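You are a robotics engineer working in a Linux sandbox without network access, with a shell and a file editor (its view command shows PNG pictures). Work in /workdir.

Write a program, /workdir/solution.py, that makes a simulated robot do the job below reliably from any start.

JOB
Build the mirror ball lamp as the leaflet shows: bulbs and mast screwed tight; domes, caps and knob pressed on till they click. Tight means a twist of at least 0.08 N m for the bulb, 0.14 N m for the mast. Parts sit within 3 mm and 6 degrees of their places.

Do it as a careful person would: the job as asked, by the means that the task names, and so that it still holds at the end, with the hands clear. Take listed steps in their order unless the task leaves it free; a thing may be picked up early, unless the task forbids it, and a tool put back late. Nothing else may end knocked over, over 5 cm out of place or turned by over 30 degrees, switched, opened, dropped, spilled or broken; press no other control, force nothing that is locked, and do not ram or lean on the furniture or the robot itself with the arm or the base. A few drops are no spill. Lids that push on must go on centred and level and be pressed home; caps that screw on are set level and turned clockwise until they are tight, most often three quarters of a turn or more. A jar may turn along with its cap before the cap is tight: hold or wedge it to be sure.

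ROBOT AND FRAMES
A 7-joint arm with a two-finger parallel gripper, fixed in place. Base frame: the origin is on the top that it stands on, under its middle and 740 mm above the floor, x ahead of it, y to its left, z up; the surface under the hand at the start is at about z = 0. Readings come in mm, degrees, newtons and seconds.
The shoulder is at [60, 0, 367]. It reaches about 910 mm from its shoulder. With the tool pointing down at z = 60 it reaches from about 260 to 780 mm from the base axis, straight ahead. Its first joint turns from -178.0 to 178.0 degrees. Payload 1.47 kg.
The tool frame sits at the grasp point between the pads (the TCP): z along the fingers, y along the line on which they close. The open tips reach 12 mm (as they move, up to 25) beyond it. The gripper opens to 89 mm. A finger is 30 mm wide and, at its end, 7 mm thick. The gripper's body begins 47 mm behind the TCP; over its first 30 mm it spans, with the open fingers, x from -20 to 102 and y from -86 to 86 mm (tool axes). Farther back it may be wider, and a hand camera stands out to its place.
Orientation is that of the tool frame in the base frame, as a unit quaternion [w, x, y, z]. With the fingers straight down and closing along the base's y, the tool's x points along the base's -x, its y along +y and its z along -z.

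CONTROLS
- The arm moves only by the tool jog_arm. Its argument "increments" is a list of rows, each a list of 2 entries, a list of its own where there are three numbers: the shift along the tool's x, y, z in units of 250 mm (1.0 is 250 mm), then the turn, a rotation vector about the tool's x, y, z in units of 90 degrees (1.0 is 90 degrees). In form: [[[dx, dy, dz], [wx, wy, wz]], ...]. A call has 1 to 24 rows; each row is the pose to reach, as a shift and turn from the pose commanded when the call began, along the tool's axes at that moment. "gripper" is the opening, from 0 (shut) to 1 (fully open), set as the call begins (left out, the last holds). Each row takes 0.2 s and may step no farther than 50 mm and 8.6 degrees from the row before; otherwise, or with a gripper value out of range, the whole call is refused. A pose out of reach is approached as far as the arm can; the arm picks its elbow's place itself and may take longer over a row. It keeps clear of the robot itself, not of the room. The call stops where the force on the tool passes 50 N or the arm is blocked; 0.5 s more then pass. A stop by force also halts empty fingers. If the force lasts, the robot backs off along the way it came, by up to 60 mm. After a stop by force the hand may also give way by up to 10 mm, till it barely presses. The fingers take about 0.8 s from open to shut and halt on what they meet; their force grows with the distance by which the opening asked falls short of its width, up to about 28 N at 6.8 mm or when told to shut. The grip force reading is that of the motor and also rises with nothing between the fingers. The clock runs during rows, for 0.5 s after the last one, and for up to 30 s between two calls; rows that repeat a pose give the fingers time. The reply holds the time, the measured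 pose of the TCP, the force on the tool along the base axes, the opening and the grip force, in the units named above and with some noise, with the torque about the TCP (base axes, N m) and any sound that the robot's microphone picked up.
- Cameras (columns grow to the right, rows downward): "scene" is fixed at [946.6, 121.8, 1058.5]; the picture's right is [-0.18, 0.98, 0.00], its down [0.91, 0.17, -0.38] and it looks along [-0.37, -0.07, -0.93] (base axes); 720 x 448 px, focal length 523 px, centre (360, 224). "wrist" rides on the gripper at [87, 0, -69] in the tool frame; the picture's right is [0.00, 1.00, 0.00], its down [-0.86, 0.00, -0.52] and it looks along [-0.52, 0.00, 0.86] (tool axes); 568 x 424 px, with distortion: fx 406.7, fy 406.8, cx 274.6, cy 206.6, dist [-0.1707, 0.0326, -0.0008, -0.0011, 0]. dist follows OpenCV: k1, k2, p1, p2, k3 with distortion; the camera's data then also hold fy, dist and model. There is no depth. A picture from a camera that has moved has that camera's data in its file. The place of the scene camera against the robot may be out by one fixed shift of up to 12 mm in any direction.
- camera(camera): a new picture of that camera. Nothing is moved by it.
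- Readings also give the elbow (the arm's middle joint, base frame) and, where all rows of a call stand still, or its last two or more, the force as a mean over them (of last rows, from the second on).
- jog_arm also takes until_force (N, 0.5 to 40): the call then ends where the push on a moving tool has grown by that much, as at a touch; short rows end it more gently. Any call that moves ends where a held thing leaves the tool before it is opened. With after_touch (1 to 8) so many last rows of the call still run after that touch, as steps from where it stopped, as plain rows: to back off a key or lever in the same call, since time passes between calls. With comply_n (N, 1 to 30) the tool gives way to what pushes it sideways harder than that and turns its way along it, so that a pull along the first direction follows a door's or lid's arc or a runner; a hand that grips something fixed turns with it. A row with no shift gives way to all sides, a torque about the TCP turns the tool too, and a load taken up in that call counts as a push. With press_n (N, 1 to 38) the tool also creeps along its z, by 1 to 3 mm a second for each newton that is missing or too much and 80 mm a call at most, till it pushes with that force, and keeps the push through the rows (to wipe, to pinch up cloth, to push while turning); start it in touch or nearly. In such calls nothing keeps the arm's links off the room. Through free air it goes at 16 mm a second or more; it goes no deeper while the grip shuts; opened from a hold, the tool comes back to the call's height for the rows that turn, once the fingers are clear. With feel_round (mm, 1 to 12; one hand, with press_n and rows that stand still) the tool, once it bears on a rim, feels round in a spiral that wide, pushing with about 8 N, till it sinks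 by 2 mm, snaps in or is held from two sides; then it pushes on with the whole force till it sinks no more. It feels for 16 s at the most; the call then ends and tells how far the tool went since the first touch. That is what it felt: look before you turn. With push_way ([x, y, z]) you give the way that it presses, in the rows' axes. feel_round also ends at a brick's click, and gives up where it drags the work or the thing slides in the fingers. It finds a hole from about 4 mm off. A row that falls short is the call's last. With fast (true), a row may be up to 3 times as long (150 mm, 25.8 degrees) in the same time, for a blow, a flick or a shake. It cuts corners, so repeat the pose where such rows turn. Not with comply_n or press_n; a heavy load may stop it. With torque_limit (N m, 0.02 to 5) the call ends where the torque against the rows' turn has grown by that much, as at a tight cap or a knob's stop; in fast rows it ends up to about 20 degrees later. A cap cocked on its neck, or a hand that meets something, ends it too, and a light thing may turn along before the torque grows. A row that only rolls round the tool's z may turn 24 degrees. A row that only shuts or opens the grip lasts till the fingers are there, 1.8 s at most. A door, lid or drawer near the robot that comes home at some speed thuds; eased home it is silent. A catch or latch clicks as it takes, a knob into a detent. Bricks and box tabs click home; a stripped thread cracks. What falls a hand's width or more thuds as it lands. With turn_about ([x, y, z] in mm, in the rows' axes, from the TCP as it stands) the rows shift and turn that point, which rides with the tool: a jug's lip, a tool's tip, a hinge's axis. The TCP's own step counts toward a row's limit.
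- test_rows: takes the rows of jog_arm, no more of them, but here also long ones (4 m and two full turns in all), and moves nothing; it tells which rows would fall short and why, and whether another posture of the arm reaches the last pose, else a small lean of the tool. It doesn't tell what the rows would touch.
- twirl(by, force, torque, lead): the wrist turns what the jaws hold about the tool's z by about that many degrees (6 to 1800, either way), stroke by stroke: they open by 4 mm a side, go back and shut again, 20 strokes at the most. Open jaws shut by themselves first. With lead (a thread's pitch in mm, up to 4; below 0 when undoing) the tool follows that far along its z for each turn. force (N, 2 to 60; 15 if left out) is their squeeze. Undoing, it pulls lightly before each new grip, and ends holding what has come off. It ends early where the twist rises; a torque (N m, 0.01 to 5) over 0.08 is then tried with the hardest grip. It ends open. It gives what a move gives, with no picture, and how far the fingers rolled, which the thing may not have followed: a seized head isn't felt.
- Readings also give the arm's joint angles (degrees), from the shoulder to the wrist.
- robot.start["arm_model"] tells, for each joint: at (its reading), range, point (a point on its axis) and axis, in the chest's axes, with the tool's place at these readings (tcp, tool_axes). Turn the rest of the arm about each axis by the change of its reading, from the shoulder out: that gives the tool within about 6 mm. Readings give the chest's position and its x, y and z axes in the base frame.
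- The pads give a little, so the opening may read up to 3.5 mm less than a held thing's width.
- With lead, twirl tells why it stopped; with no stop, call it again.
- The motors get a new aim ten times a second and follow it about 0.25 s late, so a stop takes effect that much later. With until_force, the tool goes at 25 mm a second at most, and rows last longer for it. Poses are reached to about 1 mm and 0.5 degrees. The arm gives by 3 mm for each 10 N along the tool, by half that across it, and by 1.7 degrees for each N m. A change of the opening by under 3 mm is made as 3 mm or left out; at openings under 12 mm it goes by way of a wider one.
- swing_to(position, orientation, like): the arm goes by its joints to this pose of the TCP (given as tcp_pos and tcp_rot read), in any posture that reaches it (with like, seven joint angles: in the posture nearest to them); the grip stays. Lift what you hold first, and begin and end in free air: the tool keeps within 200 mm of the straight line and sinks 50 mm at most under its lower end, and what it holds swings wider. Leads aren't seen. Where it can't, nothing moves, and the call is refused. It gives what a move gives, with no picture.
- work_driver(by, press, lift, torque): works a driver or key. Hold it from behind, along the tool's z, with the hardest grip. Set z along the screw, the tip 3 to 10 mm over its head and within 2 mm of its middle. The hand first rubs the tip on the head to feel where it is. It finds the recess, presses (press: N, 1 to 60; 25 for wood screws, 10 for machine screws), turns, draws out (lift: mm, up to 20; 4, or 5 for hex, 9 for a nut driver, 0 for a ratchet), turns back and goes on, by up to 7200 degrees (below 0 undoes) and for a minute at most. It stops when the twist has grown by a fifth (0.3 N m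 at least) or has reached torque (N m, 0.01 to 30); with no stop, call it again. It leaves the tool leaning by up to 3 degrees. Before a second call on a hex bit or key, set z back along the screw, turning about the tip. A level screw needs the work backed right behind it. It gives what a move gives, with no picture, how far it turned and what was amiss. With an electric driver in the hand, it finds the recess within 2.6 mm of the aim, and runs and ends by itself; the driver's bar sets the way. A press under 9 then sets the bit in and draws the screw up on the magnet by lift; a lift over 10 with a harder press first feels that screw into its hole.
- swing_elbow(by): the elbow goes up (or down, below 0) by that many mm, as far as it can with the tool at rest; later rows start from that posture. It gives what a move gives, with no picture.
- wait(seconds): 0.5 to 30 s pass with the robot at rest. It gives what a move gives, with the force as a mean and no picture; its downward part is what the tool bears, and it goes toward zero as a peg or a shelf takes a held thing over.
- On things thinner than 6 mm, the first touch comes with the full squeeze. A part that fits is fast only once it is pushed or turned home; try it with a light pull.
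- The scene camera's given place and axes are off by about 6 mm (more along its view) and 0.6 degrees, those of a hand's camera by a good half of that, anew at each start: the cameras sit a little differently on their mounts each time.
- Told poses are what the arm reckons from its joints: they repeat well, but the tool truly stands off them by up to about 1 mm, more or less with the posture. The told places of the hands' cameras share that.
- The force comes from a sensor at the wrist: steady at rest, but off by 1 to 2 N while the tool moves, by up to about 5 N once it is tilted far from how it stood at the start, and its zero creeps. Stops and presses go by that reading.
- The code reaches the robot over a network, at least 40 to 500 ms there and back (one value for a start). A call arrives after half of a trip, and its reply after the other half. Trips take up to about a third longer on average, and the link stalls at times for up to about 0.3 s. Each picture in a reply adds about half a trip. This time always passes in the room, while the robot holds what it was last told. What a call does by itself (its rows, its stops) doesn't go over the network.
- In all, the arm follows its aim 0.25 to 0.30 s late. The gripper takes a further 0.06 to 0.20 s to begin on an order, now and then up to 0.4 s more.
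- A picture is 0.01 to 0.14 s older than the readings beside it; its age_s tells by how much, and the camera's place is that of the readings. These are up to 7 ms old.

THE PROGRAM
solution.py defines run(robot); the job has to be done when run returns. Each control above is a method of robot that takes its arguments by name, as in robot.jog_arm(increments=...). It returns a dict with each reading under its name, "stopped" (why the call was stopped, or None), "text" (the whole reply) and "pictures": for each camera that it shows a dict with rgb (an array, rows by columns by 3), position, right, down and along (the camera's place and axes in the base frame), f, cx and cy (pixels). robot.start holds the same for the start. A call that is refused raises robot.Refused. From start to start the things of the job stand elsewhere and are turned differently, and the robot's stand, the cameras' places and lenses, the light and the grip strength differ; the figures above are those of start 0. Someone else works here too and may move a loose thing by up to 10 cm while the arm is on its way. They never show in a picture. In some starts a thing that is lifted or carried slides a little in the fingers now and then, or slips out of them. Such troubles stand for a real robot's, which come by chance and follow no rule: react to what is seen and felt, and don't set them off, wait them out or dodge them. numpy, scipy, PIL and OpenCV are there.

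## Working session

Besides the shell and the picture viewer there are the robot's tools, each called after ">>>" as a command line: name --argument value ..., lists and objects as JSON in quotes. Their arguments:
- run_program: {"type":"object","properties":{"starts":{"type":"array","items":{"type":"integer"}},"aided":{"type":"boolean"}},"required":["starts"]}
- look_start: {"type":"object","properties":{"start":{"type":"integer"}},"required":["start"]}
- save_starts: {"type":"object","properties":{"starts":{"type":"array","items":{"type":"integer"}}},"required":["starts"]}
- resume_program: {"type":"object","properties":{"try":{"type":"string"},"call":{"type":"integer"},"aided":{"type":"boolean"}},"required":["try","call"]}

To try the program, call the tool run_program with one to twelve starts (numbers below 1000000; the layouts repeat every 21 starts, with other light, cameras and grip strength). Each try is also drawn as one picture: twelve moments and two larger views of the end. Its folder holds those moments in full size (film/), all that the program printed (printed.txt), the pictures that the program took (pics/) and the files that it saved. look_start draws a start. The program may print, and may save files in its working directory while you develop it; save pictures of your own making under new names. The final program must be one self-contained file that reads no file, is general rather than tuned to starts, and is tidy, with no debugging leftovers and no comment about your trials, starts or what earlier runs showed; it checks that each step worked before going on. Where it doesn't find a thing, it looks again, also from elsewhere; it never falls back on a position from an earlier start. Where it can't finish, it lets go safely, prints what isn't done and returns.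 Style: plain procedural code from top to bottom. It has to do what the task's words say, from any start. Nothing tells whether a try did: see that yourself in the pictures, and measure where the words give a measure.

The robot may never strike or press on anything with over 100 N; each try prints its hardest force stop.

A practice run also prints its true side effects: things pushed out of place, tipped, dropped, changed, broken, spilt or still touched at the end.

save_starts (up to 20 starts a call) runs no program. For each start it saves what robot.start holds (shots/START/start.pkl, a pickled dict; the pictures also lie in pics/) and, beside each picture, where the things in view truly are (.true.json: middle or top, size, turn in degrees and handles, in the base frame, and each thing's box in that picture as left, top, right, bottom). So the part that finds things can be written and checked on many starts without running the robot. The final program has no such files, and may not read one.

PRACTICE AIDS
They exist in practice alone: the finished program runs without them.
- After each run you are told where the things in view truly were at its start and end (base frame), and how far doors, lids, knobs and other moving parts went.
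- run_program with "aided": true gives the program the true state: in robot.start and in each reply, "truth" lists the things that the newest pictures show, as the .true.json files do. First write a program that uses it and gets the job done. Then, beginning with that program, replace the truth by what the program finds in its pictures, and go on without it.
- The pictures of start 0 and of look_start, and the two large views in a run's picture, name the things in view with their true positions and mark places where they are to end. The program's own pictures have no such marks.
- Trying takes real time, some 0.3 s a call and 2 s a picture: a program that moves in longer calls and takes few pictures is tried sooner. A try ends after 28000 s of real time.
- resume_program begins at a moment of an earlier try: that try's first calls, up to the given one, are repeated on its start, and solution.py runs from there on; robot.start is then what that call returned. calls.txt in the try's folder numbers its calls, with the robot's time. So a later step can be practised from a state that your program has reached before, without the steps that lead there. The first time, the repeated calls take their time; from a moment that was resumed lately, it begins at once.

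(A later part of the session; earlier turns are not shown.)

```bash
cd /workdir && cat src/e_finding.py src/f_motion.py
```

```text
# ---------------------------------------------------------------- finding things in pictures

CELL = 4.0
STAND = dict(kind="stand", pose=np.eye(4))
ON_TABLE = np.array([8, 8, 0.7, 0.2, 0.2, 8])  # How far a fit may stray: freely along the table, hardly off it.


def marks_of(kind):
    """What a big thing shows from above: (colour, height, spots in its frame, weight)."""
    if kind == "lamp":
        return [(colour, PLATE_TOP, circle((*spot, 0), radius, count)[0], weight / 4) for colour, spot in SOCKETS.items()
                for radius, count, weight in ((28, 12, 1), (38, 6, -1))]
    if kind == "rack":
        corners = np.array([(-1, -1, 0), (1, -1, 0), (1, 1, 0), (-1, 1, 0)])
        return [("wood", RACK_TOP, polygon(corners * [RACK_HALF[0] + more, RACK_HALF[1] + more, 0], 18)[0]
                 + [RACK_MIDDLE, 0, 0], weight) for more, weight in ((-6, 1), (6, -1))]
    marks = []
    for share in (0.05, 0.3, 0.55, 0.8):
        across = np.array([-1, -0.96, -0.5, 0, 0.5, 0.96, 1]) * (LEAFLET_HALF_WIDTH - 8)
        beside = np.array([-1, 1]) * (LEAFLET_HALF_WIDTH + 10)
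        marks += [("paper", share * LEAFLET_TOP, np.c_[xs, 0 * xs + share * LEAFLET_BACK, 0 * xs], weight)
                  for xs, weight in ((across, 0.25), (beside, -0.12))]
    return marks + [("paper", 0, np.c_[across, 0 * across - 10, 0 * across], -0.4)]


def overhead(views, colour, points):
    """How much of this colour the pictures show at these points, on average."""
    total, count = np.zeros(points.shape[:-1], np.float32), np.zeros(points.shape[:-1], np.float32)
    for view in views:
        pixels = project(view, points)
        seen = shown(view, pixels)
        total += seen * sample(view["colours"][colour], pixels)
        count += seen
    return total / np.maximum(count, 1)


def locate_big(views, kind):
    """The pose of the lamp, the rack or the leaflet, and how well its marks match there."""
    low, high = state["table"][:, :2].min(axis=0) - 60, state["table"][:, :2].max(axis=0) + 60
    xs, ys = np.meshgrid(np.arange(low[0], high[0], CELL), np.arange(low[1], high[1], CELL), indexing="ij")
    marks, border = marks_of(kind), 70
    layers = {(colour, height): np.pad(overhead(views, colour, np.dstack([xs, ys, 0 * xs + height])), border)
              for colour, height in {mark[:2] for mark in marks}}
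    best, frame = -np.inf, None
    for yaw in range(0, 360, 3):
        score = np.zeros(xs.shape, np.float32)
        for colour, height, spots, weight in marks:
            for i, j in np.rint(spots @ turn(UP, yaw).T / CELL).astype(int)[:, :2] + border:
                score += layers[colour, height][i:i + xs.shape[0], j:j + xs.shape[1]] * (weight / len(spots))
        if score.max() > best:
            best, frame = score.max(), pose([xs.flat[score.argmax()], ys.flat[score.argmax()], 0], turn(UP, yaw))
    ways = [frame, frame @ pose([2 * RACK_MIDDLE, 0, 0], turn(UP, 180))] if kind == "rack" else [frame]
    ways = [fit_pose(views, kind, way, ON_TABLE, pose(apply(way, bounds_of(kind)[0]) * [1, 1, 0]), 6) for way in ways]
    return max(ways, key=lambda way: sum(np.prod(likeness(view, kind, way)[::2]) for view in views)), best


def ground_points(view, pixels, height):
    """Where the rays of these pixels meet the level plane at this height."""
    rays = cv2.undistortPoints(np.asarray(pixels, float).reshape(-1, 1, 2), view["lens"], np.array(view["dist"], float))
    rays = np.c_[rays[:, 0], np.ones(len(rays))] @ view["pose"][:3, :3].T
    return view["pose"][:3, 3] + rays * (height - view["pose"][2, 3]) / np.minimum(rays[:, 2:], -0.05)


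def over_table(points, margin=0.0):
    """Whether these points are above the table, or at most that far beyond its edge."""
    edges = ConvexHull(state["table"][:, :2]).equations
    return (points[..., :2] @ edges[:, :2].T + edges[:, 2]).max(axis=-1) < margin


def scan(view, kind, rise, hidden, wanted):
    """Rough poses at which the picture seems to show the part resting at this rise, best first.

    wanted(points) tells which places count.
    """
    height = middle_of(kind, resting_pose(kind, (0, 0), rise, 0))[2]
    size = pixel_size(view, ground_points(view, view["lens"][:2, 2], height)[0])
    colour = colour_map(view, kind)
    hollow = max(PARTS[kind].get("bore", (0,))[0], 2) / size
    gate = cv2.morphologyEx(((colour > 0.5) & ~hidden).astype(np.uint8), cv2.MORPH_OPEN, np.ones((3, 3)))
    gate = (cv2.dilate(gate, np.ones((2 * int(hollow) + 1,) * 2)) > 0) & ~hidden
    stride = max(2, round(min(radius_of(kind) / 6, 3) / size))
    pixels = np.argwhere(gate[::stride, ::stride])[:, ::-1] * stride
    if not len(pixels):
        return []
    spots = ground_points(view, pixels, height)
    pixels, spots = pixels[wanted(spots)], spots[wanted(spots)]
    layers = [*np.moveaxis(cv2.GaussianBlur(view["grain"], (0, 0), 0.6 * stride), 2, 0), cv2.blur(colour, (3, 3)), 1]
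    border = 250
    across, slanting, colour, visible = (np.pad(layer * ~hidden, border).astype(np.float32).ravel() for layer in layers)
    place = np.array([1, hidden.shape[1] + 2 * border])  # From a pixel to its place in these flat layers.
    yaws = [0] if abs(rise) == 90 else np.linspace(0, 360, int(max(length_of(kind), 44) * 0.55), endpoint=False)
    frames = [resting_pose(kind, (0, 0), rise, yaw) for yaw in yaws]
    scores, best_yaws = np.full(len(pixels), -np.inf), np.zeros(len(pixels))
    tiles = pixels // 96 @ [1, 100]
    for tile in np.unique(tiles):
        inside = np.flatnonzero(tiles == tile)
        spot, starts = spots[inside].mean(axis=0), (pixels[inside, None] + border) @ place
        middle = project(view, spot)
        for yaw, frame in zip(yaws, frames):
            spacing = (length_of(kind) + 2 * radius_of(kind)) / 22
            points, tangents, inner = edges_of(kind, shifted(frame, spot * [1, 1, 0]), view, spacing)
            edges, normals = edge_pixels(view, points, tangents)
            edges, inner = (starts + np.rint(part - middle).astype(int).clip(-border, border) @ place
                            for part in (edges, project(view, inner[::2])))
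            along = across[edges] @ doubled(normals)[:, 0] + slanting[edges] @ doubled(normals)[:, 1]
            score = (1.5 * along / (visible[edges].sum(axis=1) + 0.2 * len(points))
                     + 0.6 * colour[inner].sum(axis=1) / (visible[inner].sum(axis=1) + 0.1 * len(points)))
            better = score > scores[inside]
            scores[inside[better]], best_yaws[inside[better]] = score[better], yaw
    found = []
    while len(scores) and scores.max() > 0.6 and len(found) < 3 + PARTS[kind]["count"]:
        best = scores.argmax()
        found.append((scores[best], resting_pose(kind, spots[best], rise, best_yaws[best])))
        scores[np.linalg.norm(spots - spots[best], axis=1) < max(radius_of(kind), length_of(kind) / 3)] = 0
    return found


def share_in_view(view, hidden, kind, frame):
    return shown(view, project(view, edges_of(kind, frame, view, 1.5)[0]), hidden).mean()


def fit_resting(views, masks, kind, frame):
    """Fits a part that rests on the table, and tells how well the pictures then show it."""
    upright = abs(frame[2, 2]) > 0.95
    pivot = pose(middle_of(kind, frame), np.eye(3) if upright else axes_from(UP, frame[:3, 2]))
    spread = [6, 6, 0.7, 0.3, 0.3, 0.01] if upright else [6, 6, 1.0, 0.01, 3 if kind == "bulb" else 0.5, 10]
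    size = min(pixel_size(view, pivot[:3, 3]) for view in views)
    ways = [frame]
    if abs(frame[2, 2]) < 0.03 and kind != "bulb":  # End for end it looks nearly the same.
        ways += [frame @ pose([0, 0, length_of(kind) * share], turn([1, 0, 0], 180)) for share in (0.92, 1, 1.08)]
    ways = [fit_pose(views, kind, way, spread, pivot, np.clip(4 / size, 3, 9), masks) for way in ways]
    return max([(way, match(views, masks, kind, way)) for way in ways], key=lambda fit: fit[1])


def match(views, masks, kind, frame):
    """One number for how well the pictures show the part there; the best two pictures count."""
    marks = np.array([likeness(view, kind, frame, mask) for view, mask in zip(views, masks)])
    scores = np.sort(marks[:, 0] * (0.4 + 0.6 * ramp(marks[:, 1], 0.2, 0.8)) * ramp(marks[:, 2], 0.2, 0.8))[::-1]
    return scores[0] if (marks[:, 2] > 0.7).sum() < 2 else 0.7 * scores[0] + 0.3 * scores[1]


def detect(views, kind, known, wanted, fallen):
    """The poses at which the pictures show parts of this kind apart from the known things, with their match."""
    masks = [view["hidden"] | silhouettes(view, known + [STAND], 2) for view in views]
    rough = [guess for view, mask in zip(views, masks) for rise in resting_rises(kind, fallen)
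             for guess in scan(view, kind, rise, mask, wanted)]
    fitted, tried = [], []
    for _, frame in sorted(rough, key=lambda guess: -guess[0]):
        if len(tried) < 3 + 3 * PARTS[kind]["count"] and not any(
                np.linalg.norm(middle_of(kind, frame) - middle_of(kind, other)) < 6
                and angle_between(frame[:3, 2], other[:3, 2]) < 20 for other in tried):
            tried.append(frame)
            seeing = sorted(zip(views, masks), key=lambda pair: -share_in_view(*pair, kind, frame))[:3]
            seeing = [pair for pair in seeing if share_in_view(*pair, kind, frame) > 0.3]
            fitted += [fit_resting(*zip(*seeing), kind, frame)] if seeing else []
    found = []
    for frame, score in sorted(fitted, key=lambda fit: -fit[1]):
        core = place_balls(frame[None], part_balls(kind) * [1, 1, 1, 0.5])
        if clearance(core, known + [dict(kind=kind, pose=other) for other, _ in found], table=False)[0] > 0:
            found.append((frame, score))
    return found


# ---------------------------------------------------------------- moving

FULL_OPENING = 89.0


def note(reply):
    """Keeps the readings of a reply."""
    w, x, y, z = reply["tcp_rot"]
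    state.update(tool=pose(reply["tcp_pos"], Rotation.from_quat([x, y, z, w]).as_matrix()),
                 joints=np.array(reply["joint angles"], float), width=min(reply["width"], FULL_OPENING),
                 force=np.array(reply["ft_force"], float), torque=np.array(reply["ft_torque"], float))
    dbg_reply(reply)  # DBG
    return reply


def between(start, end, shares):
    """Poses on the straight way from one pose to another."""
    twist = turn_vector(start[:3, :3].T @ end[:3, :3])
    return np.array([pose(start[:3, 3] + share * (end[:3, 3] - start[:3, 3]), start[:3, :3] @ turn_matrix(share * twist))
                     for share in shares])


def rows_to(target, step):
    """Rows for jog_arm that lead straight to this pose."""
    move = inverse(state["tool"]) @ target
    shift, twist = move[:3, 3], turn_vector(move[:3, :3])
    count = int(max(np.linalg.norm(shift) / step, np.linalg.norm(twist) / 8)) + 1
    return [[(share * shift / 250).tolist(), (share * twist / 90).tolist()] for share in np.arange(1, count + 1) / count]


def jog(robot, target, step=30.0, hold=0, **options):
    """A straight move of the tool. hold: so many more rows stand still at the end."""
    for _ in range(8):
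        rows = rows_to(target, step)
        reply = note(robot.jog_arm(increments=(rows + rows[-1:] * hold)[:24], **options))
        if len(rows) <= 24 or reply["stopped"]:
            break
    return reply


def set_opening(robot, width):
    return note(robot.jog_arm(increments=[[[0, 0, 0], [0, 0, 0]]], gripper=float(np.clip(width / FULL_OPENING, 0, 1))))


def settle(robot, target, within=0.3):
    """Moves to the pose, and again as long as the tool reads off it sideways."""
    for _ in range(4):
        reply = jog(robot, target, step=15)
        if reply["stopped"] or np.linalg.norm((state["tool"] - target)[:2, 3]) < within:
            break
    return reply


def swing(robot, joints):
    target = tool_poses(joints[None])[0]
    x, y, z, w = Rotation.from_matrix(target[:3, :3]).as_quat().tolist()
    return note(robot.swing_to(position=target[:3, 3].tolist(), orientation=[w, x, y, z], like=joints.tolist()))


def leg_cost(start, end, gaps):
    """The cost of going by the joints from one posture to another; infinite where that passes too near something."""
    sweep = np.abs(end - start) @ [1, 1, 0.7, 0.8, 0.5, 0.5, 0.25]
    shares = np.linspace(0, 1, int(sweep / 3) + 4)
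    needed = np.minimum(45, np.minimum(gaps[0] - 2 + 1.2 * sweep * shares, gaps[1] - 2 + 1.2 * sweep * (1 - shares)))
    return sweep + 40 if (posture_clearance(start + shares[:, None] * (end - start)) >= needed).all() else np.inf


def route(start, end):
    """Postures that lead clear of everything to the end posture, over higher ones where need be."""
    if np.isfinite(leg_cost(start, end, posture_clearance(np.array([start, end])))):
        return [end]
    ends = np.array([start, end])
    tools = tool_poses(ends)
    lifted = [shifted(tools, UP * height - tools[:, :3, 2] * back)
              for height, back in ((50, 0), (120, 0), (220, 0), (340, 0), (0, 70), (70, 70))]
    nodes, reached = solve_joints(np.vstack(lifted), np.tile(ends, (len(lifted), 1)), settle=0)
    hubs = [(q[0], -5, 0, 110, 0, 75, q[6]) for q in ends] + [(q[0], -10, 0, 85, 0, 70, q[6]) for q in ends]
    nodes = np.vstack([nodes[reached], hubs])
    nodes = np.vstack([ends, nodes[posture_clearance(nodes) > 20]])
    gaps = posture_clearance(nodes)
    costs = 40.0 + np.abs(nodes[:, None] - nodes) @ [1, 1, 0.7, 0.8, 0.5, 0.5, 0.25]
    checked = set()
    while True:
        distances, before = dijkstra(costs, indices=0, return_predecessors=True)
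        if not np.isfinite(distances[1]):
            raise Trouble("no free way for the arm")
        way = [1]
        while way[0]:
            way.insert(0, before[way[0]])
        legs = [leg for leg in zip(way, way[1:]) if leg not in checked]
        if not legs:
            return list(nodes[way[1:]])
        for i, j in legs:
            checked.add((i, j))
            costs[i, j] = leg_cost(nodes[i], nodes[j], gaps[[i, j]])


def follow(robot, joints):
    """Goes by the joints to this posture, in pieces so short that the tool stays near a straight line."""
    start = state["joints"]
    tools = tool_poses(start + np.linspace(0, 1, 9)[:, None] * (joints - start))[:, :3, 3]
    bulge = np.linalg.norm(tools - np.linspace(tools[0], tools[-1], 9), axis=1).max()
    sink = min(tools[0, 2], tools[-1, 2]) - tools[:, 2].min()
    pieces = int(np.sqrt(max(bulge / 130, sink / 30))) + 1
    for share in np.arange(1, pieces + 1) / pieces:
        goal = start + share * (joints - start)
        try:
            reply = swing(robot, goal)
        except robot.Refused:
            dbg('swing refused', state["joints"], goal, __import__('sys').exc_info()[1])  # DBG
            steps = np.linspace(state["joints"], goal, int(np.abs(goal - state["joints"]).max() / 20) + 2)[1:]
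            for tool in tool_poses(steps):
                reply = jog(robot, tool)
                if reply["stopped"]:
                    break
        if reply["stopped"]:
            raise Trouble(f"the arm was stopped on its way: {reply['stopped']}")


def travel(robot, joints):
    """Takes the arm through free air to this posture."""
    for goal in route(state["joints"], joints):
        follow(robot, goal)
```

```bash
cd /workdir && cat src/g_looking.py src/h_planning.py
```

```text
# ---------------------------------------------------------------- looking

SEARCH_ORDER = ["blue dome", "green dome", "yellow dome", "red dome", "ball", "fuse cap", "collar", "top cap", "mast",
                "bulb", "reflector", "knob", "fuse"]
SURE = 0.5  # The least match at which a part counts as seen.


def take_view(robot):
    """A picture of the hand's camera, with the hand and what it holds masked."""
    picture = robot.camera(camera="wrist")["pictures"]["wrist"]
    dbg_picture(picture)  # DBG
    return make_view(picture, "wrist", place_balls(state["tool"][None], loaded_hand())[0])


def viewpoints(points, distance, leans, yaw_step=30):
    """Tool poses from which the hand's camera looks at the points, and the lean of each."""
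    tools, slants = [], []
    for point in points:
        for lean in leans:
            for way in range(0, 360, 60) if lean else [0]:
                along = turn(heading(way), lean) @ -UP
                for yaw in range(0, 360, yaw_step):
                    camera = pose(point - along * distance, axes_from(along, heading(yaw)))
                    tools.append(camera @ inverse(state["camera_mount"]))
                    slants.append(lean)
    return np.array(tools), np.array(slants)


def free_postures(tools, gap=25):
    """Joint angles for these tool poses, and their cost: infinite if out of reach or too near something."""
    joints, reached = postures(tools)
    costs = np.full(len(tools), np.inf)
    usable = np.flatnonzero(reached)
    usable = usable[posture_clearance(joints[usable]) > gap]
    costs[usable] = posture_cost(joints[usable]) + np.abs(joints[usable] - state["joints"]).max(axis=1) / 120
    return joints, costs


def table_cells(views):
    """Spots on the table, 20 mm apart: all that lie within the outline of what the pictures show of it."""
    xs, ys = np.meshgrid(np.arange(-500, 1000, 20.0), np.arange(-1000, 1000, 20.0))
    cells = np.column_stack([xs.ravel(), ys.ravel(), 0 * xs.ravel()])
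    brown = np.zeros(len(cells), bool)
    for view in views:
        pixels = project(view, cells)
        brown |= shown(view, pixels) & (sample(view["colours"]["table"], pixels) > 0.7)
    brown = cv2.morphologyEx(brown.reshape(xs.shape).astype(np.uint8), cv2.MORPH_OPEN, np.ones((2, 2)), anchor=(0, 0))
    labels = cv2.connectedComponents(cv2.dilate(brown, np.ones((5, 5))))[1] * brown
    largest = labels == 1 + np.bincount(labels.ravel())[1:].argmax()
    outline = cv2.convexHull(cv2.findNonZero(largest.astype(np.uint8)))
    return cells[cv2.fillConvexPoly(np.zeros_like(brown), outline, 1).ravel() > 0]


def survey(robot, cells):
    """Takes pictures from high up until the table within reach has been seen. Yields each as it comes."""
    reach = np.hypot(cells[:, 0], cells[:, 1])
    unseen = cells[(reach < 930) & (stand_clearance(np.c_[cells + UP * 80, 0 * reach][:, None]) > 0)]
    tools, slants = viewpoints(unseen[::17], 445, (0, 16), 60)
    joints, costs = free_postures(tools)
    usable = np.isfinite(costs)
    tools, joints, slants = tools[usable], joints[usable], slants[usable]
    probe = dict(state["empty_view"])
    sights = []
    for tool in tools:
        probe["pose"] = tool @ state["camera_mount"]
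        sights.append(shown(probe, project(probe, unseen)))
    sights, wanted = np.array(sights), np.ones(len(unseen), bool)
    while True:
        gains = (sights & wanted).sum(axis=1)
        moves = np.abs(joints - state["joints"]).max(axis=1)
        best = (gains * (1 - slants / 200) / (1 + 0.1 * posture_cost(joints) + moves / 600)).argmax()
        if gains[best] < 8:
            return
        wanted &= ~sights[best]
        travel(robot, joints[best])
        yield take_view(robot)


def look_at(robot, point, distance, leans=(0, 20), unlike=()):
    """A picture of this point from an easy posture; if it can be, from another side than the given pictures."""
    for farther in (1, 1.25, 1.6):
        tools, slants = viewpoints([point], distance * farther, leans)
        joints, costs = free_postures(tools)
        costs += slants / 40
        for view in unlike:
            turns = np.linalg.norm(turn_vector(view["tool"][:3, :3].T @ tools[:, :3, :3]), axis=1)
            costs += 6 * np.exp(-(turns / 60) ** 2)
        if np.isfinite(costs.min()):
            travel(robot, joints[costs.argmin()])
            return take_view(robot)
    raise Trouble("no place to look from")


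def set_lamp(frame):
    """Notes where the lamp stands, and with it the parts that are on it."""
    state["lamp"]["pose"] = frame
    for thing in state["things"]:
        if thing["seat"] is not None:
            thing["pose"] = frame @ thing["seat"]


def place_fuse():
    """A fuse that is still in the rack stands in its hole."""
    for thing in state["things"]:
        if thing["kind"] == "fuse" and thing.get("racked", True):
            thing["pose"] = shifted(state["rack"]["pose"], UP * 5)


def assign(views, kinds, wanted, fallen):
    """Gives the parts of these kinds whose place is not known the places at which the pictures show such parts."""
    for kind in sorted(kinds, key=SEARCH_ORDER.index):
        lost = [thing for thing in state["things"] if thing["kind"] == kind and thing["pose"] is None]
        if lost:
            found = detect(views, kind, obstacles(), wanted, fallen)
            dbg('assign', kind, [round(float(s), 2) for _, s in found[:len(lost) + 1]])  # DBG
            for thing, (frame, score) in zip(lost, found):
                if score > SURE:
                    thing["pose"] = frame


def explore(robot):
    """Finds the lamp, the rack, the leaflet and the parts, and calibrates the hand's camera on the way."""
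    jog(robot, shifted(state["tool"], UP * max(0, 380 - state["tool"][2, 3])))
    scene = make_view(robot.start["pictures"]["scene"], "scene", np.zeros((0, 4)))
    views = list(survey(robot, table_cells([scene])))
    picture = robot.camera(camera="scene")["pictures"]["scene"]
    robot_balls = np.vstack([place_balls(state["tool"][None], loaded_hand())[0], arm_balls(state["joints"][None])[0]])
    scene = make_view(picture, "scene", robot_balls)
    state["table"] = table_cells(views + [scene])
    state["leaflet"]["pose"] = locate_big(views + [scene], "leaflet")[0]
    lamp = locate_big(views, "lamp")[0]
    set_lamp(lamp)
    close = []
    for leans in ((0,), (0, 25), (25,), (25,)):
        close.append(look_at(robot, apply(lamp, UP * PLATE_TOP), 280, leans, close))
    views += close
    set_lamp(calibrate(views, lamp))
    state["rack"]["pose"] = locate_big(views, "rack")[0]
    place_fuse()
    assign(views, SEARCH_ORDER[:-1], lambda spots: over_table(spots, 25), False)


def begin(robot):
    start = robot.start
    learn_arm(start["arm_model"], np.array(start["chest position"]))
    note(start)
    things = [dict(kind=kind, pose=None, seat=None) for kind in ("lamp", "rack", "leaflet")]
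    things += [dict(kind=kind, pose=None, seat=None) for kind, part in PARTS.items() for _ in range(part["count"])]
    state.update(things=things, lamp=things[0], rack=things[1], leaflet=things[2], held=None,
                 cast={camera: colour_cast([picture]) for camera, picture in start["pictures"].items()},
                 told_mount=inverse(state["tool"]) @ told_camera(start["pictures"]["wrist"]))
    state["camera_mount"] = state["told_mount"]
    view = make_view(start["pictures"]["wrist"], "wrist", place_balls(state["tool"][None], loaded_hand())[0])
    view["hidden"] = cv2.dilate(np.pad(view["hidden"][1:-1, 1:-1], 1, constant_values=1).astype(np.uint8), np.ones((61, 61))) > 0
    state["empty_view"] = view


# ---------------------------------------------------------------- choosing grasps and ways to set down

BACK = 80.0  # How far the empty hand stands off a part when it looks at it.
LIFT = 60.0  # How far a part is lifted straight off the table.
PAD_HALF_WIDTH, PAD_LENGTH = 15.0, 36.0


def spun(frames, step=15):
    """These poses, each turned about its own z in steps."""
    turns = np.array([pose([0, 0, 0], turn(UP, angle)) for angle in range(0, 360, step)])
    return (np.reshape(frames, (-1, 1, 4, 4)) @ turns).reshape(-1, 4, 4)


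def grips_of(kind, grip):
    """Ways to hold a part between these heights: tool poses in the part's frame, their slants and their costs.

    The slant is the angle between the fingers and the part's axis; below 0 the camera is on the side of its foot.
    """
    (low, high), width = grip, grip_width(kind, grip)
    slants, sides, depths = (grid.ravel() for grid in np.meshgrid(
        np.arange(-180, 180, 10), (-10, -7, 0, 7, 10), (1.2, 2.5, 4, 7, 11, 16, 22)))
    axes = Rotation.from_euler("Y", slants[:, None] + 180, degrees=True).as_matrix()
    middles = np.column_stack([sides, 0 * sides, tip_depth(width) - depths])
    grips = np.tile(np.eye(4), (len(axes), 1, 1))
    grips[:, :3, :3], grips[:, :3, 3] = axes, UP * (low + high) / 2 - np.einsum("nab,nb->na", axes, middles)
    line = middles[:, None] + axes[:, None, 2] * np.linspace(-0.5, 0.5, 21)[:, None] * (high - low)
    behind = tip_depth(width) - line[..., 2]
    touching = ((np.abs(line[..., 0]) < PAD_HALF_WIDTH - 2) & (behind > 1) & (behind < PAD_LENGTH)).mean(axis=1)
    costs = 4 * (1 - touching) ** 2 + (sides / 8) ** 2 + 3 / depths + depths / 60
    hand = hand_balls(width + 6)
    hand[:, 3] += 7 * (hand[:, 2] < -60)
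    usable = clearance(place_balls(grips, hand), [dict(kind=kind, pose=np.eye(4))], table=False) > 2
    usable &= (touching > 0.45) & ((sides == 0) | (np.abs(np.sin(np.radians(slants))) > 0.3))
    return grips[usable], slants[usable], costs[usable]


def rate(tools, shut, opening, things, lift):
    """Rates tool poses at which the fingers shut or open. The hand must be free there, straight above and behind.

    Gives the joint angles at the pose, so much above it and behind it, and the costs.
    """
    joints, costs = np.zeros((len(tools), 3, 7)), np.full(len(tools), np.inf)
    narrow, wide = hand_balls(shut), hand_balls(opening)
    balls = place_balls(tools, np.vstack([narrow, wide]))
    live = np.flatnonzero((balls[..., 2] - balls[..., 3]).min(axis=1) > 1.5)
    gaps = np.minimum(clearance(balls[live], things, table=False), stand_clearance(balls[live]) - 8)
    live, gaps = live[gaps > 0.8], gaps[gaps > 0.8]
    if not len(live):
        return joints, costs
    tools = tools[live]
    at, free = postures(tools)
    joints[live, 0], strain = at, posture_cost(at)
    for i, (way, hand) in enumerate([(UP * lift, narrow), (-BACK * tools[:, :3, 2], wide)]):
        joints[live, i + 1], reached = solve_joints(shifted(tools, way), at, rounds=12, settle=0)
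        free &= reached
        strain = np.maximum(strain, posture_cost(joints[live, i + 1]))
        for share in (0.2, 0.5, 1):
            passing = place_balls(shifted(tools, way * share)[free], hand)
            gaps[free] = np.minimum(gaps[free], np.minimum(clearance(passing, things), stand_clearance(passing) - 8))
    body = place_balls(tools[free], wide[wide[:, 3] > 10])
    roomy = np.minimum(clearance(body, things), clearance(arm_balls(at[free]), things) - 12)
    total = strain[free] + 6 / (np.abs(gaps[free]) + 1) + 12 / (np.abs(roomy) + 2)
    costs[live[free]] = np.where((roomy > 2) & (gaps[free] > 0.8), total, np.inf)
    return joints, costs


def tilt_cost(tools):
    """Small where the fingers point down, close along the table, and the camera looks down."""
    tilt = angle_between(tools[:, :3, 2], -UP)
    sight = angle_between(tools[:, :3, :3] @ state["camera_mount"][:3, 2], -UP)
    costs = (tilt / 45) ** 2 + (np.maximum(sight - 50, 0) / 25) ** 2 + (tools[:, 2, 1] / 0.2) ** 2
    return np.where((tilt < 95) & (np.abs(tools[:, 2, 1]) < 0.6), costs, np.inf)


def rate_places(thing, grip, places, lift):
    """Rates these poses of a part that is held in this grip."""
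    shut = grip_width(thing["kind"])
    joints, costs = rate(places @ grip, shut, shut + 11, obstacles([thing]), lift)
    return joints, costs + tilt_cost(places @ grip)


def rate_grasps(thing, grips, width):
    """For each grip the best way to take the part so: (cost, tool in the part's frame, opening, joints behind it)."""
    grasps = (spun(np.eye(4)) @ grips[:, None]).reshape(-1, 4, 4)
    tools = thing["pose"] @ grasps
    tilts = tilt_cost(tools)
    usable = np.flatnonzero(tilts < tilts.min() + 10)
    best = [(np.inf,)] * len(grips)
    for spare, extra in ((18, 0), (7, 1.5)):
        opening = min(max(width + spare, 16), FULL_OPENING)
        joints, costs = rate(tools[usable], width, opening, obstacles([thing]), LIFT)
        costs += tilts[usable] + extra + np.abs(joints[:, 2] - state["joints"]).max(axis=1) / 400
        for i, cost, behind in zip(usable, costs, joints[:, 2]):
            if cost < best[i // 24][0]:
                best[i // 24] = (cost, grasps[i], opening, behind)
    return best


def plan_grasp(thing, places, lift):
    """The best way to take a part that also serves to bring it to one of the places, as rate_grasps gives it."""
    kind, width = thing["kind"], grip_width(thing["kind"])
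    grips, slants, costs = grips_of(kind, PARTS[kind]["grip"])
    fingers = np.vstack([hand_balls(width), hand_balls(width + 11)])
    fingers = fingers[fingers[:, 2] > -15]
    least_place = np.full(len(grips), np.inf)
    for place in places[::5]:
        free = clearance(place_balls(place @ grips, fingers), obstacles([thing])) > 1.5
        least_place[free] = np.minimum(least_place, tilt_cost(place @ grips))[free]
    least_take = np.min([tilt_cost(frame @ grips) for frame in spun(thing["pose"])], axis=0)
    bounds = costs + least_place + least_take
    order = np.argsort(bounds)[:np.isfinite(bounds).sum()]
    best, tried = (np.inf,), []
    for batch in np.array_split(order, len(order) // 20 + 1):
        if not len(batch) or bounds[batch[0]] + 1.5 > best[0]:
            break
        for i, (cost, *grasp) in zip(batch, rate_grasps(thing, grips[batch], width)):
            if costs[i] + cost + least_place[i] + 0.7 < best[0] and tried.count(slants[i]) < 3:
                tried.append(slants[i])
                cost += costs[i] + rate_places(thing, grips[i], places, lift)[1].min()
                if cost < best[0]:
                    best = (cost, *grasp)
                    DBG['plan'] = (round(float(cost), 1), int(slants[i]), np.round(grip_point(kind, inverse(grips[i]))[[0, 2]] - [0, tip_depth(width)], 1).tolist(), int(grasp[1]))  # DBG
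    return best


def places_on_lamp(kind, spot):
    """The poses at which the hand may let a part go on the lamp, and how far above them it has to arrive."""
    meets, low, _ = PARTS[kind]["way"]
    return spun(state["lamp"]["pose"] @ pose([*spot, low])), meets - low + 30
```

```bash
cd /workdir && cat src/i_handling.py src/z_dbg.py exp.py
```

```text
# ---------------------------------------------------------------- taking and holding

def mask_before(view, point, skip):
    """The mask of the hand and of the things that stand between the camera and this point."""
    eye = view["pose"][:3, 3]
    nearer = [thing for thing in obstacles(skip)
              if np.linalg.norm(apply(thing["pose"], bounds_of(thing["kind"])[0]) - eye) < np.linalg.norm(point - eye)]
    return view["hidden"] | silhouettes(view, nearer)


def refit_lamp(view):
    """Fits the lamp anew to this picture. Tells whether it is seen about where it was."""
    lamp = state["lamp"]["pose"]
    hidden = view["hidden"] | silhouettes(view, [thing for thing in obstacles() if thing["kind"] in PARTS])
    fitted = fit_pose([view], "lamp", lamp, [3, 3, 1, 0.15, 0.15, 1], pose(apply(lamp, UP * PLATE_TOP)), 10, [hidden])
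    edges, _, share = likeness(view, "lamp", fitted, hidden)
    dbg('lamp', (fitted - lamp)[:3, 3], 'edges', edges, 'share', share)  # DBG
    if edges > 0.5 and share > 0.08:
        set_lamp(fitted)
    return edges > 0.5 and share > 0.08


def refit(view, thing):
    """Fits a loose part anew to this picture. Tells whether it is seen about where it was."""
    kind = thing["kind"]
    if thing.get("racked", kind == "fuse"):
        rack = state["rack"]["pose"]
        hidden = mask_before(view, rack[:3, 3], [state["rack"], thing])
        state["rack"]["pose"] = fit_pose([view], "rack", rack, [3, 3, 0.7, 0.1, 0.1, 1], pose(rack[:3, 3]), 7, [hidden])
        place_fuse()
        dbg('rack', (state["rack"]["pose"] - rack)[:3, 3], np.array(likeness(view, "rack", state["rack"]["pose"], hidden)))  # DBG
        return likeness(view, "rack", state["rack"]["pose"], hidden)[0] > 0.4
    hidden = mask_before(view, middle_of(kind, thing["pose"]), [thing])
    frame, score = fit_resting([view], [hidden], kind, thing["pose"])
    dbg('refit', kind, middle_of(kind, frame) - middle_of(kind, thing["pose"]), 'turn', angle_between(frame[:3, 2], thing["pose"][:3, 2]), 'score', score)  # DBG
    if score > 0.35:
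        thing["pose"] = frame
    return score > 0.35


def refit_held(view):
    """Measures how the held part sits between the fingers. Tells whether it is seen there."""
    kind, before = state["held"]["kind"], state["in_hand"]
    pivot = view["tool"] @ pose(apply(before, UP * np.mean(PARTS[kind]["grip"])))
    wide = radius_of(kind) > state["width"] / 2 + 4
    hidden = cover(view, place_balls(view["tool"][None], hand_balls(state["width"]))[0]) & wide
    frame = fit_pose([view], kind, view["tool"] @ before, [3, 0.5, 3, 0.7, 5, 0.7], pivot, 12, [hidden])
    edges, colour, share = likeness(view, kind, frame, hidden)
    sight, moved = unit(pivot[:3, 3] - view["pose"][:3, 3]), apply(frame, UP * np.mean(PARTS[kind]["grip"])) - pivot[:3, 3]
    frame = shifted(frame, -sight * (moved @ sight) * ramp(np.linalg.norm(np.cross(moved, sight)), 4, 1.5))
    state["in_hand"] = inverse(view["tool"]) @ frame
    dbg('held', kind, 'foot', (state["in_hand"] - before)[:3, 3], 'turn', turn_vector(state["in_hand"][:3, :3] @ before[:3, :3].T), np.array([edges, colour, share]))  # DBG
    return edges > 0.3


def take(robot, thing, grasp, opening, joints):
    """Takes the part in this grasp and lifts it."""
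    kind = thing["kind"]
    set_opening(robot, opening)
    travel(robot, joints)
    before = thing["pose"]
    DBG['tag'] = 'pre ' + kind  # DBG
    if not refit(take_view(robot), thing):
        raise Trouble(f"the {kind} is not where it was")
    if np.abs(thing["pose"] @ grasp - before @ grasp)[:3, 3].max() > 8:
        raise Trouble(f"the {kind} lies otherwise than it seemed")
    target = thing["pose"] @ grasp
    settle(robot, shifted(target, -30 * target[:3, 2]), 0.5)
    reply = jog(robot, target, step=5, until_force=6)
    if reply["stopped"]:
        raise Trouble(f"the fingers met something on their way to the {kind}")
    set_opening(robot, 0)
    dbg('grip', kind, state["width"], 'expected', grip_width(kind), 'F', state["force"])  # DBG
    state.update(held=thing, in_hand=inverse(state["tool"]) @ thing["pose"])
    state["in_hand"][1, 3] -= apply(state["in_hand"], UP * np.mean(PARTS[kind]["grip"]))[1]
    thing.update(racked=False, seat=None)
    jog(robot, shifted(state["tool"], UP * 60), step=20)
    DBG['tag'] = 'held ' + kind  # DBG
    refit_held(take_view(robot))


def aim(place):
    """The tool's pose that stands the held part at this place, with the least turn from how the tool is now."""
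    part = state["tool"] @ state["in_hand"]
    return pose(place[:3, 3], swing_onto(part[:3, 2], place[:3, 2]) @ part[:3, :3]) @ inverse(state["in_hand"])


def carry(robot, places, lift):
    """Carries the held part to so far above the easiest of these places, and gives that place."""
    joints, costs = rate_places(state["held"], inverse(state["in_hand"]), shifted(places, UP * 3), lift)
    costs += np.abs(joints[:, 1] - state["joints"]).max(axis=1) / 400
    if not np.isfinite(costs.min()):
        raise Trouble(f"no way to set the {state['held']['kind']} down")
    travel(robot, joints[costs.argmin(), 1])
    return places[costs.argmin()]


def let_go(robot, seat=None):
    """Opens the fingers and draws back."""
    thing = state["held"]
    thing.update(pose=state["tool"] @ state["in_hand"], seat=seat)
    set_opening(robot, max(state["width"] + 11, 16))
    state["held"] = None
    jog(robot, shifted(state["tool"], -BACK * state["tool"][:3, 2]), step=15)


import pickle, time, os, base64
DBG = dict(log=[], t0=time.time(), clock=0, verbose=False, n=0, tag='', out=None)
def dbg(*a):
    line = f"{DBG['n']}|{DBG['clock']:.0f} " + ' '.join(str(np.round(x, 2 if np.abs(x).max() < 1.001 else 1).tolist() if isinstance(x, (np.ndarray, float, np.floating)) else x) for x in a).replace(', ', ',')
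    if DBG['out'] is None: print(line, flush=True)
    else: DBG['out'].write(line + '\n'); DBG['out'].flush()
def dbg_reply(reply):
    DBG['clock'] = reply['clock']
    extra = {k: (v.split(';')[0].replace('the force on the tool changed by as much as was asked', 'touch').replace('stopped in ', '') if k == 'stopped' else v) for k, v in reply.items() if k not in ('text', 'clock', 'tcp_pos', 'tcp_rot', 'ft_force', 'ft_torque', 'width', 'grasp_force', 'joint angles', 'elbow', "joints allow a turn about the tool's z of", 'chest position', 'chest axes', 'truth', 'pictures', 'arm_model', 'mean force') and v is not None and not k.startswith('stopped in')}
    if extra or DBG['verbose']:
        dbg('   .', 'z', reply['tcp_pos'][2], 'F', reply['ft_force'], 'T', reply['ft_torque'], 'w', reply['width'], extra or '')
def dbg_picture(picture):
    if DBG['out'] is None: return
    e = dict(pic={k: v for k, v in picture.items() if k != 'rgb'}, png=cv2.imencode('.png', picture['rgb'])[1], tool=state['tool'], width=state['width'], joints=state['joints'], tag=DBG['tag'], n=DBG['n'], state=dbg_state())
    with open('views.pkl', 'ab') as f: pickle.dump(e, f)
def dbg_state():
    return {k: v for k, v in state.items() if k != 'empty_view'}
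def dbg_checkpoint(name):
    if DBG['out'] is None: return
    dbg('checkpoint', name)
    pickle.dump((DBG['n'], dbg_state()), open(f"ckpt_{DBG['n']}.pkl", 'wb'))
class Counting:
    def __init__(self, robot):
        self.robot, self.start, self.Refused = robot, robot.start, robot.Refused
        DBG['out'] = open('dbg.txt', 'w')
    def __getattr__(self, name):
        def call(**k):
            DBG['n'] += 1
            r = getattr(self.robot, name)(**k)
            if 'truth' in r: DBG['truth'] = r['truth']
            DBG['text'] = r.get('text')
            return r
        return call
def dbg_restore(robot):
    if 'CKPT' not in globals(): return False
    DBG['n'], saved = pickle.loads(base64.b64decode(CKPT))
    state.update(saved)
    state['empty_view'] = None
    return True
def dbg_truth(spot, within=30):
    to_lamp = inverse(state['lamp']['pose'])
    dbg('truth', [(t['name'], np.round(apply(to_lamp, t['centre']), 1).tolist(), t['tilt'], t['foot_top_z']) for t in DBG.get('truth', []) if np.hypot(*apply(to_lamp, t['centre'])[:2] - spot) < within and t['name'] not in ('lamp base', 'reflector')])
def foot():
    return apply(inverse(state['lamp']['pose']), (state['tool'] @ state['in_hand'])[:3, 3])
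def thing_of(kind, i=0):
    return [t for t in state['things'] if t['kind'] == kind and t['seat'] is None][i]
def P(spot, z):
    return state['lamp']['pose'] @ pose([*spot, z])
def probe(robot, kind, spot, entry, seat, steepest, press, feel=True, thing=None, slant_cost=1.0):
    thing = thing or thing_of(kind)
    lift = entry - seat + 30
    plan = plan_grasp(thing, steepest, upright_poses([P(spot, seat)]), lift, slant_cost)
    dbg('=====', kind, DBG.get('plan'))
    take(robot, thing, *plan)
    carry(robot, upright_poses([P(spot, seat)]), lift)
    DBG['tag'] = 'hover ' + kind
    v = take_view(robot); refit_lamp(v); refit_held(v)
    settle(robot, aim(P(spot, entry + 3)))
    dbg('above', foot(), state['force'])
    r = jog(robot, aim(P(spot, seat - 8 * (kind != 'collar'))), step=3, until_force=4)
    dbg('down', foot(), state['force'])
    if foot()[2] > seat + 5:
        way = (state['tool'][:3, :3].T @ -UP).tolist()
        o = dict(feel_round=4) if feel else {}
        r = note(robot.jog_arm(increments=[[[0, 0, 0], [0, 0, 0]]] * 8, press_n=8, push_way=way, **o))
        dbg('pressed', foot(), state['force'])
        if True:
            jog(robot, shifted(state['tool'], -UP * (foot()[2] - seat + 8 * (kind != 'collar'))), step=4, until_force=5); dbg('down', foot())
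    if press > 10:
        r = note(robot.jog_arm(increments=[[[0, 0, 0], [0, 0, 0]]] * 8, press_n=press, push_way=(state['tool'][:3, :3].T @ -UP).tolist()))
        dbg('plain', foot(), state['force'])
        for k in range(4):
            jog(robot, shifted(state['tool'], UP * 2.5), step=1, hold=2); dbg('pull', foot(), state['force'])
            if state['force'][2] < -6: break
    DBG['tag'] = 'in ' + kind
    v = take_view(robot); refit_lamp(v); refit_held(v)
    dbg('in', foot())
    z = foot()[2]
    let_go(robot, pose([*spot, z]))
    set_lamp(state['lamp']['pose'])
    DBG['tag'] = 'after ' + kind
    take_view(robot)
    dbg_truth(spot)
    dbg_checkpoint(kind)
    return thing
def screw(robot, thing, spot, torque, tip, lead=3):
    kind = thing['kind']
    w = 2 * radius_of(kind, tip + 3)
    tools = np.array([thing['pose'] @ pose([0, 0, tip + tip_depth(w)], turn(UP, yaw) @ turn([0, 1, 0], 180)) for yaw in range(0, 360, 15)])
    joints, costs = rate(tools, w, w + 14, obstacles([thing]), 40)
    i = costs.argmin(); dbg('screw cost', costs[i])
    set_opening(robot, w + 14)
    travel(robot, joints[i, 2])
    DBG['tag'] = 'top ' + kind
    v = take_view(robot)
    settle(robot, shifted(tools[i], UP * 30)); jog(robot, tools[i], step=5, until_force=6)
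    dbg_checkpoint('at ' + kind)
    for k in range(1):
        r = note(robot.twirl(by=1800, force=15, torque=torque, lead=lead))
        DBG['tag'] = 'twirled ' + kind
        take_view(robot); dbg_truth(spot)
    jog(robot, shifted(state['tool'], UP * 70), step=15)
    thing['seat'] = pose([*spot, 48]); set_lamp(state['lamp']['pose'])
    dbg_checkpoint('screwed')
def run(robot):
    robot = Counting(robot)
    if not dbg_restore(robot):
        begin(robot)
        explore(robot)
        dbg_checkpoint('explored')
    note(robot.start)
    for c in ('blue', 'yellow'):
        top = P(SOCKETS[c], 116 + tip_depth(0))
        tools = upright_poses([top]) @ pose([0, 0, 0], turn([0, 1, 0], 180))
        joints, costs = rate(shifted(tools, UP * 5), 0, 0, obstacles(), 40)
        i = costs.argmin()
        set_opening(robot, 0); travel(robot, joints[i, 1])
        jog(robot, shifted(tools[i], -UP * 3), step=5, until_force=4)
        for f in (10, 15, 20, 30):
            r = note(robot.jog_arm(increments=[[[0, 0, 0], [0, 0, 0]]] * 8, press_n=f)); dbg('tips', f, state['tool'][2, 3], state['force'])
        jog(robot, shifted(state['tool'], UP * 50))
        take_view(robot); dbg_truth(SOCKETS[c])
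    t = probe(robot, 'collar', STUD, 208, 143, 20, 8, True)
    t['seat'] = pose([0, 0, 93]); set_lamp(state['lamp']['pose'])
    probe(robot, 'ball', STUD, 208, 106, 40, 8, True)
    probe(robot, 'top cap', STUD, 208, 197, 40, 25, True)
```

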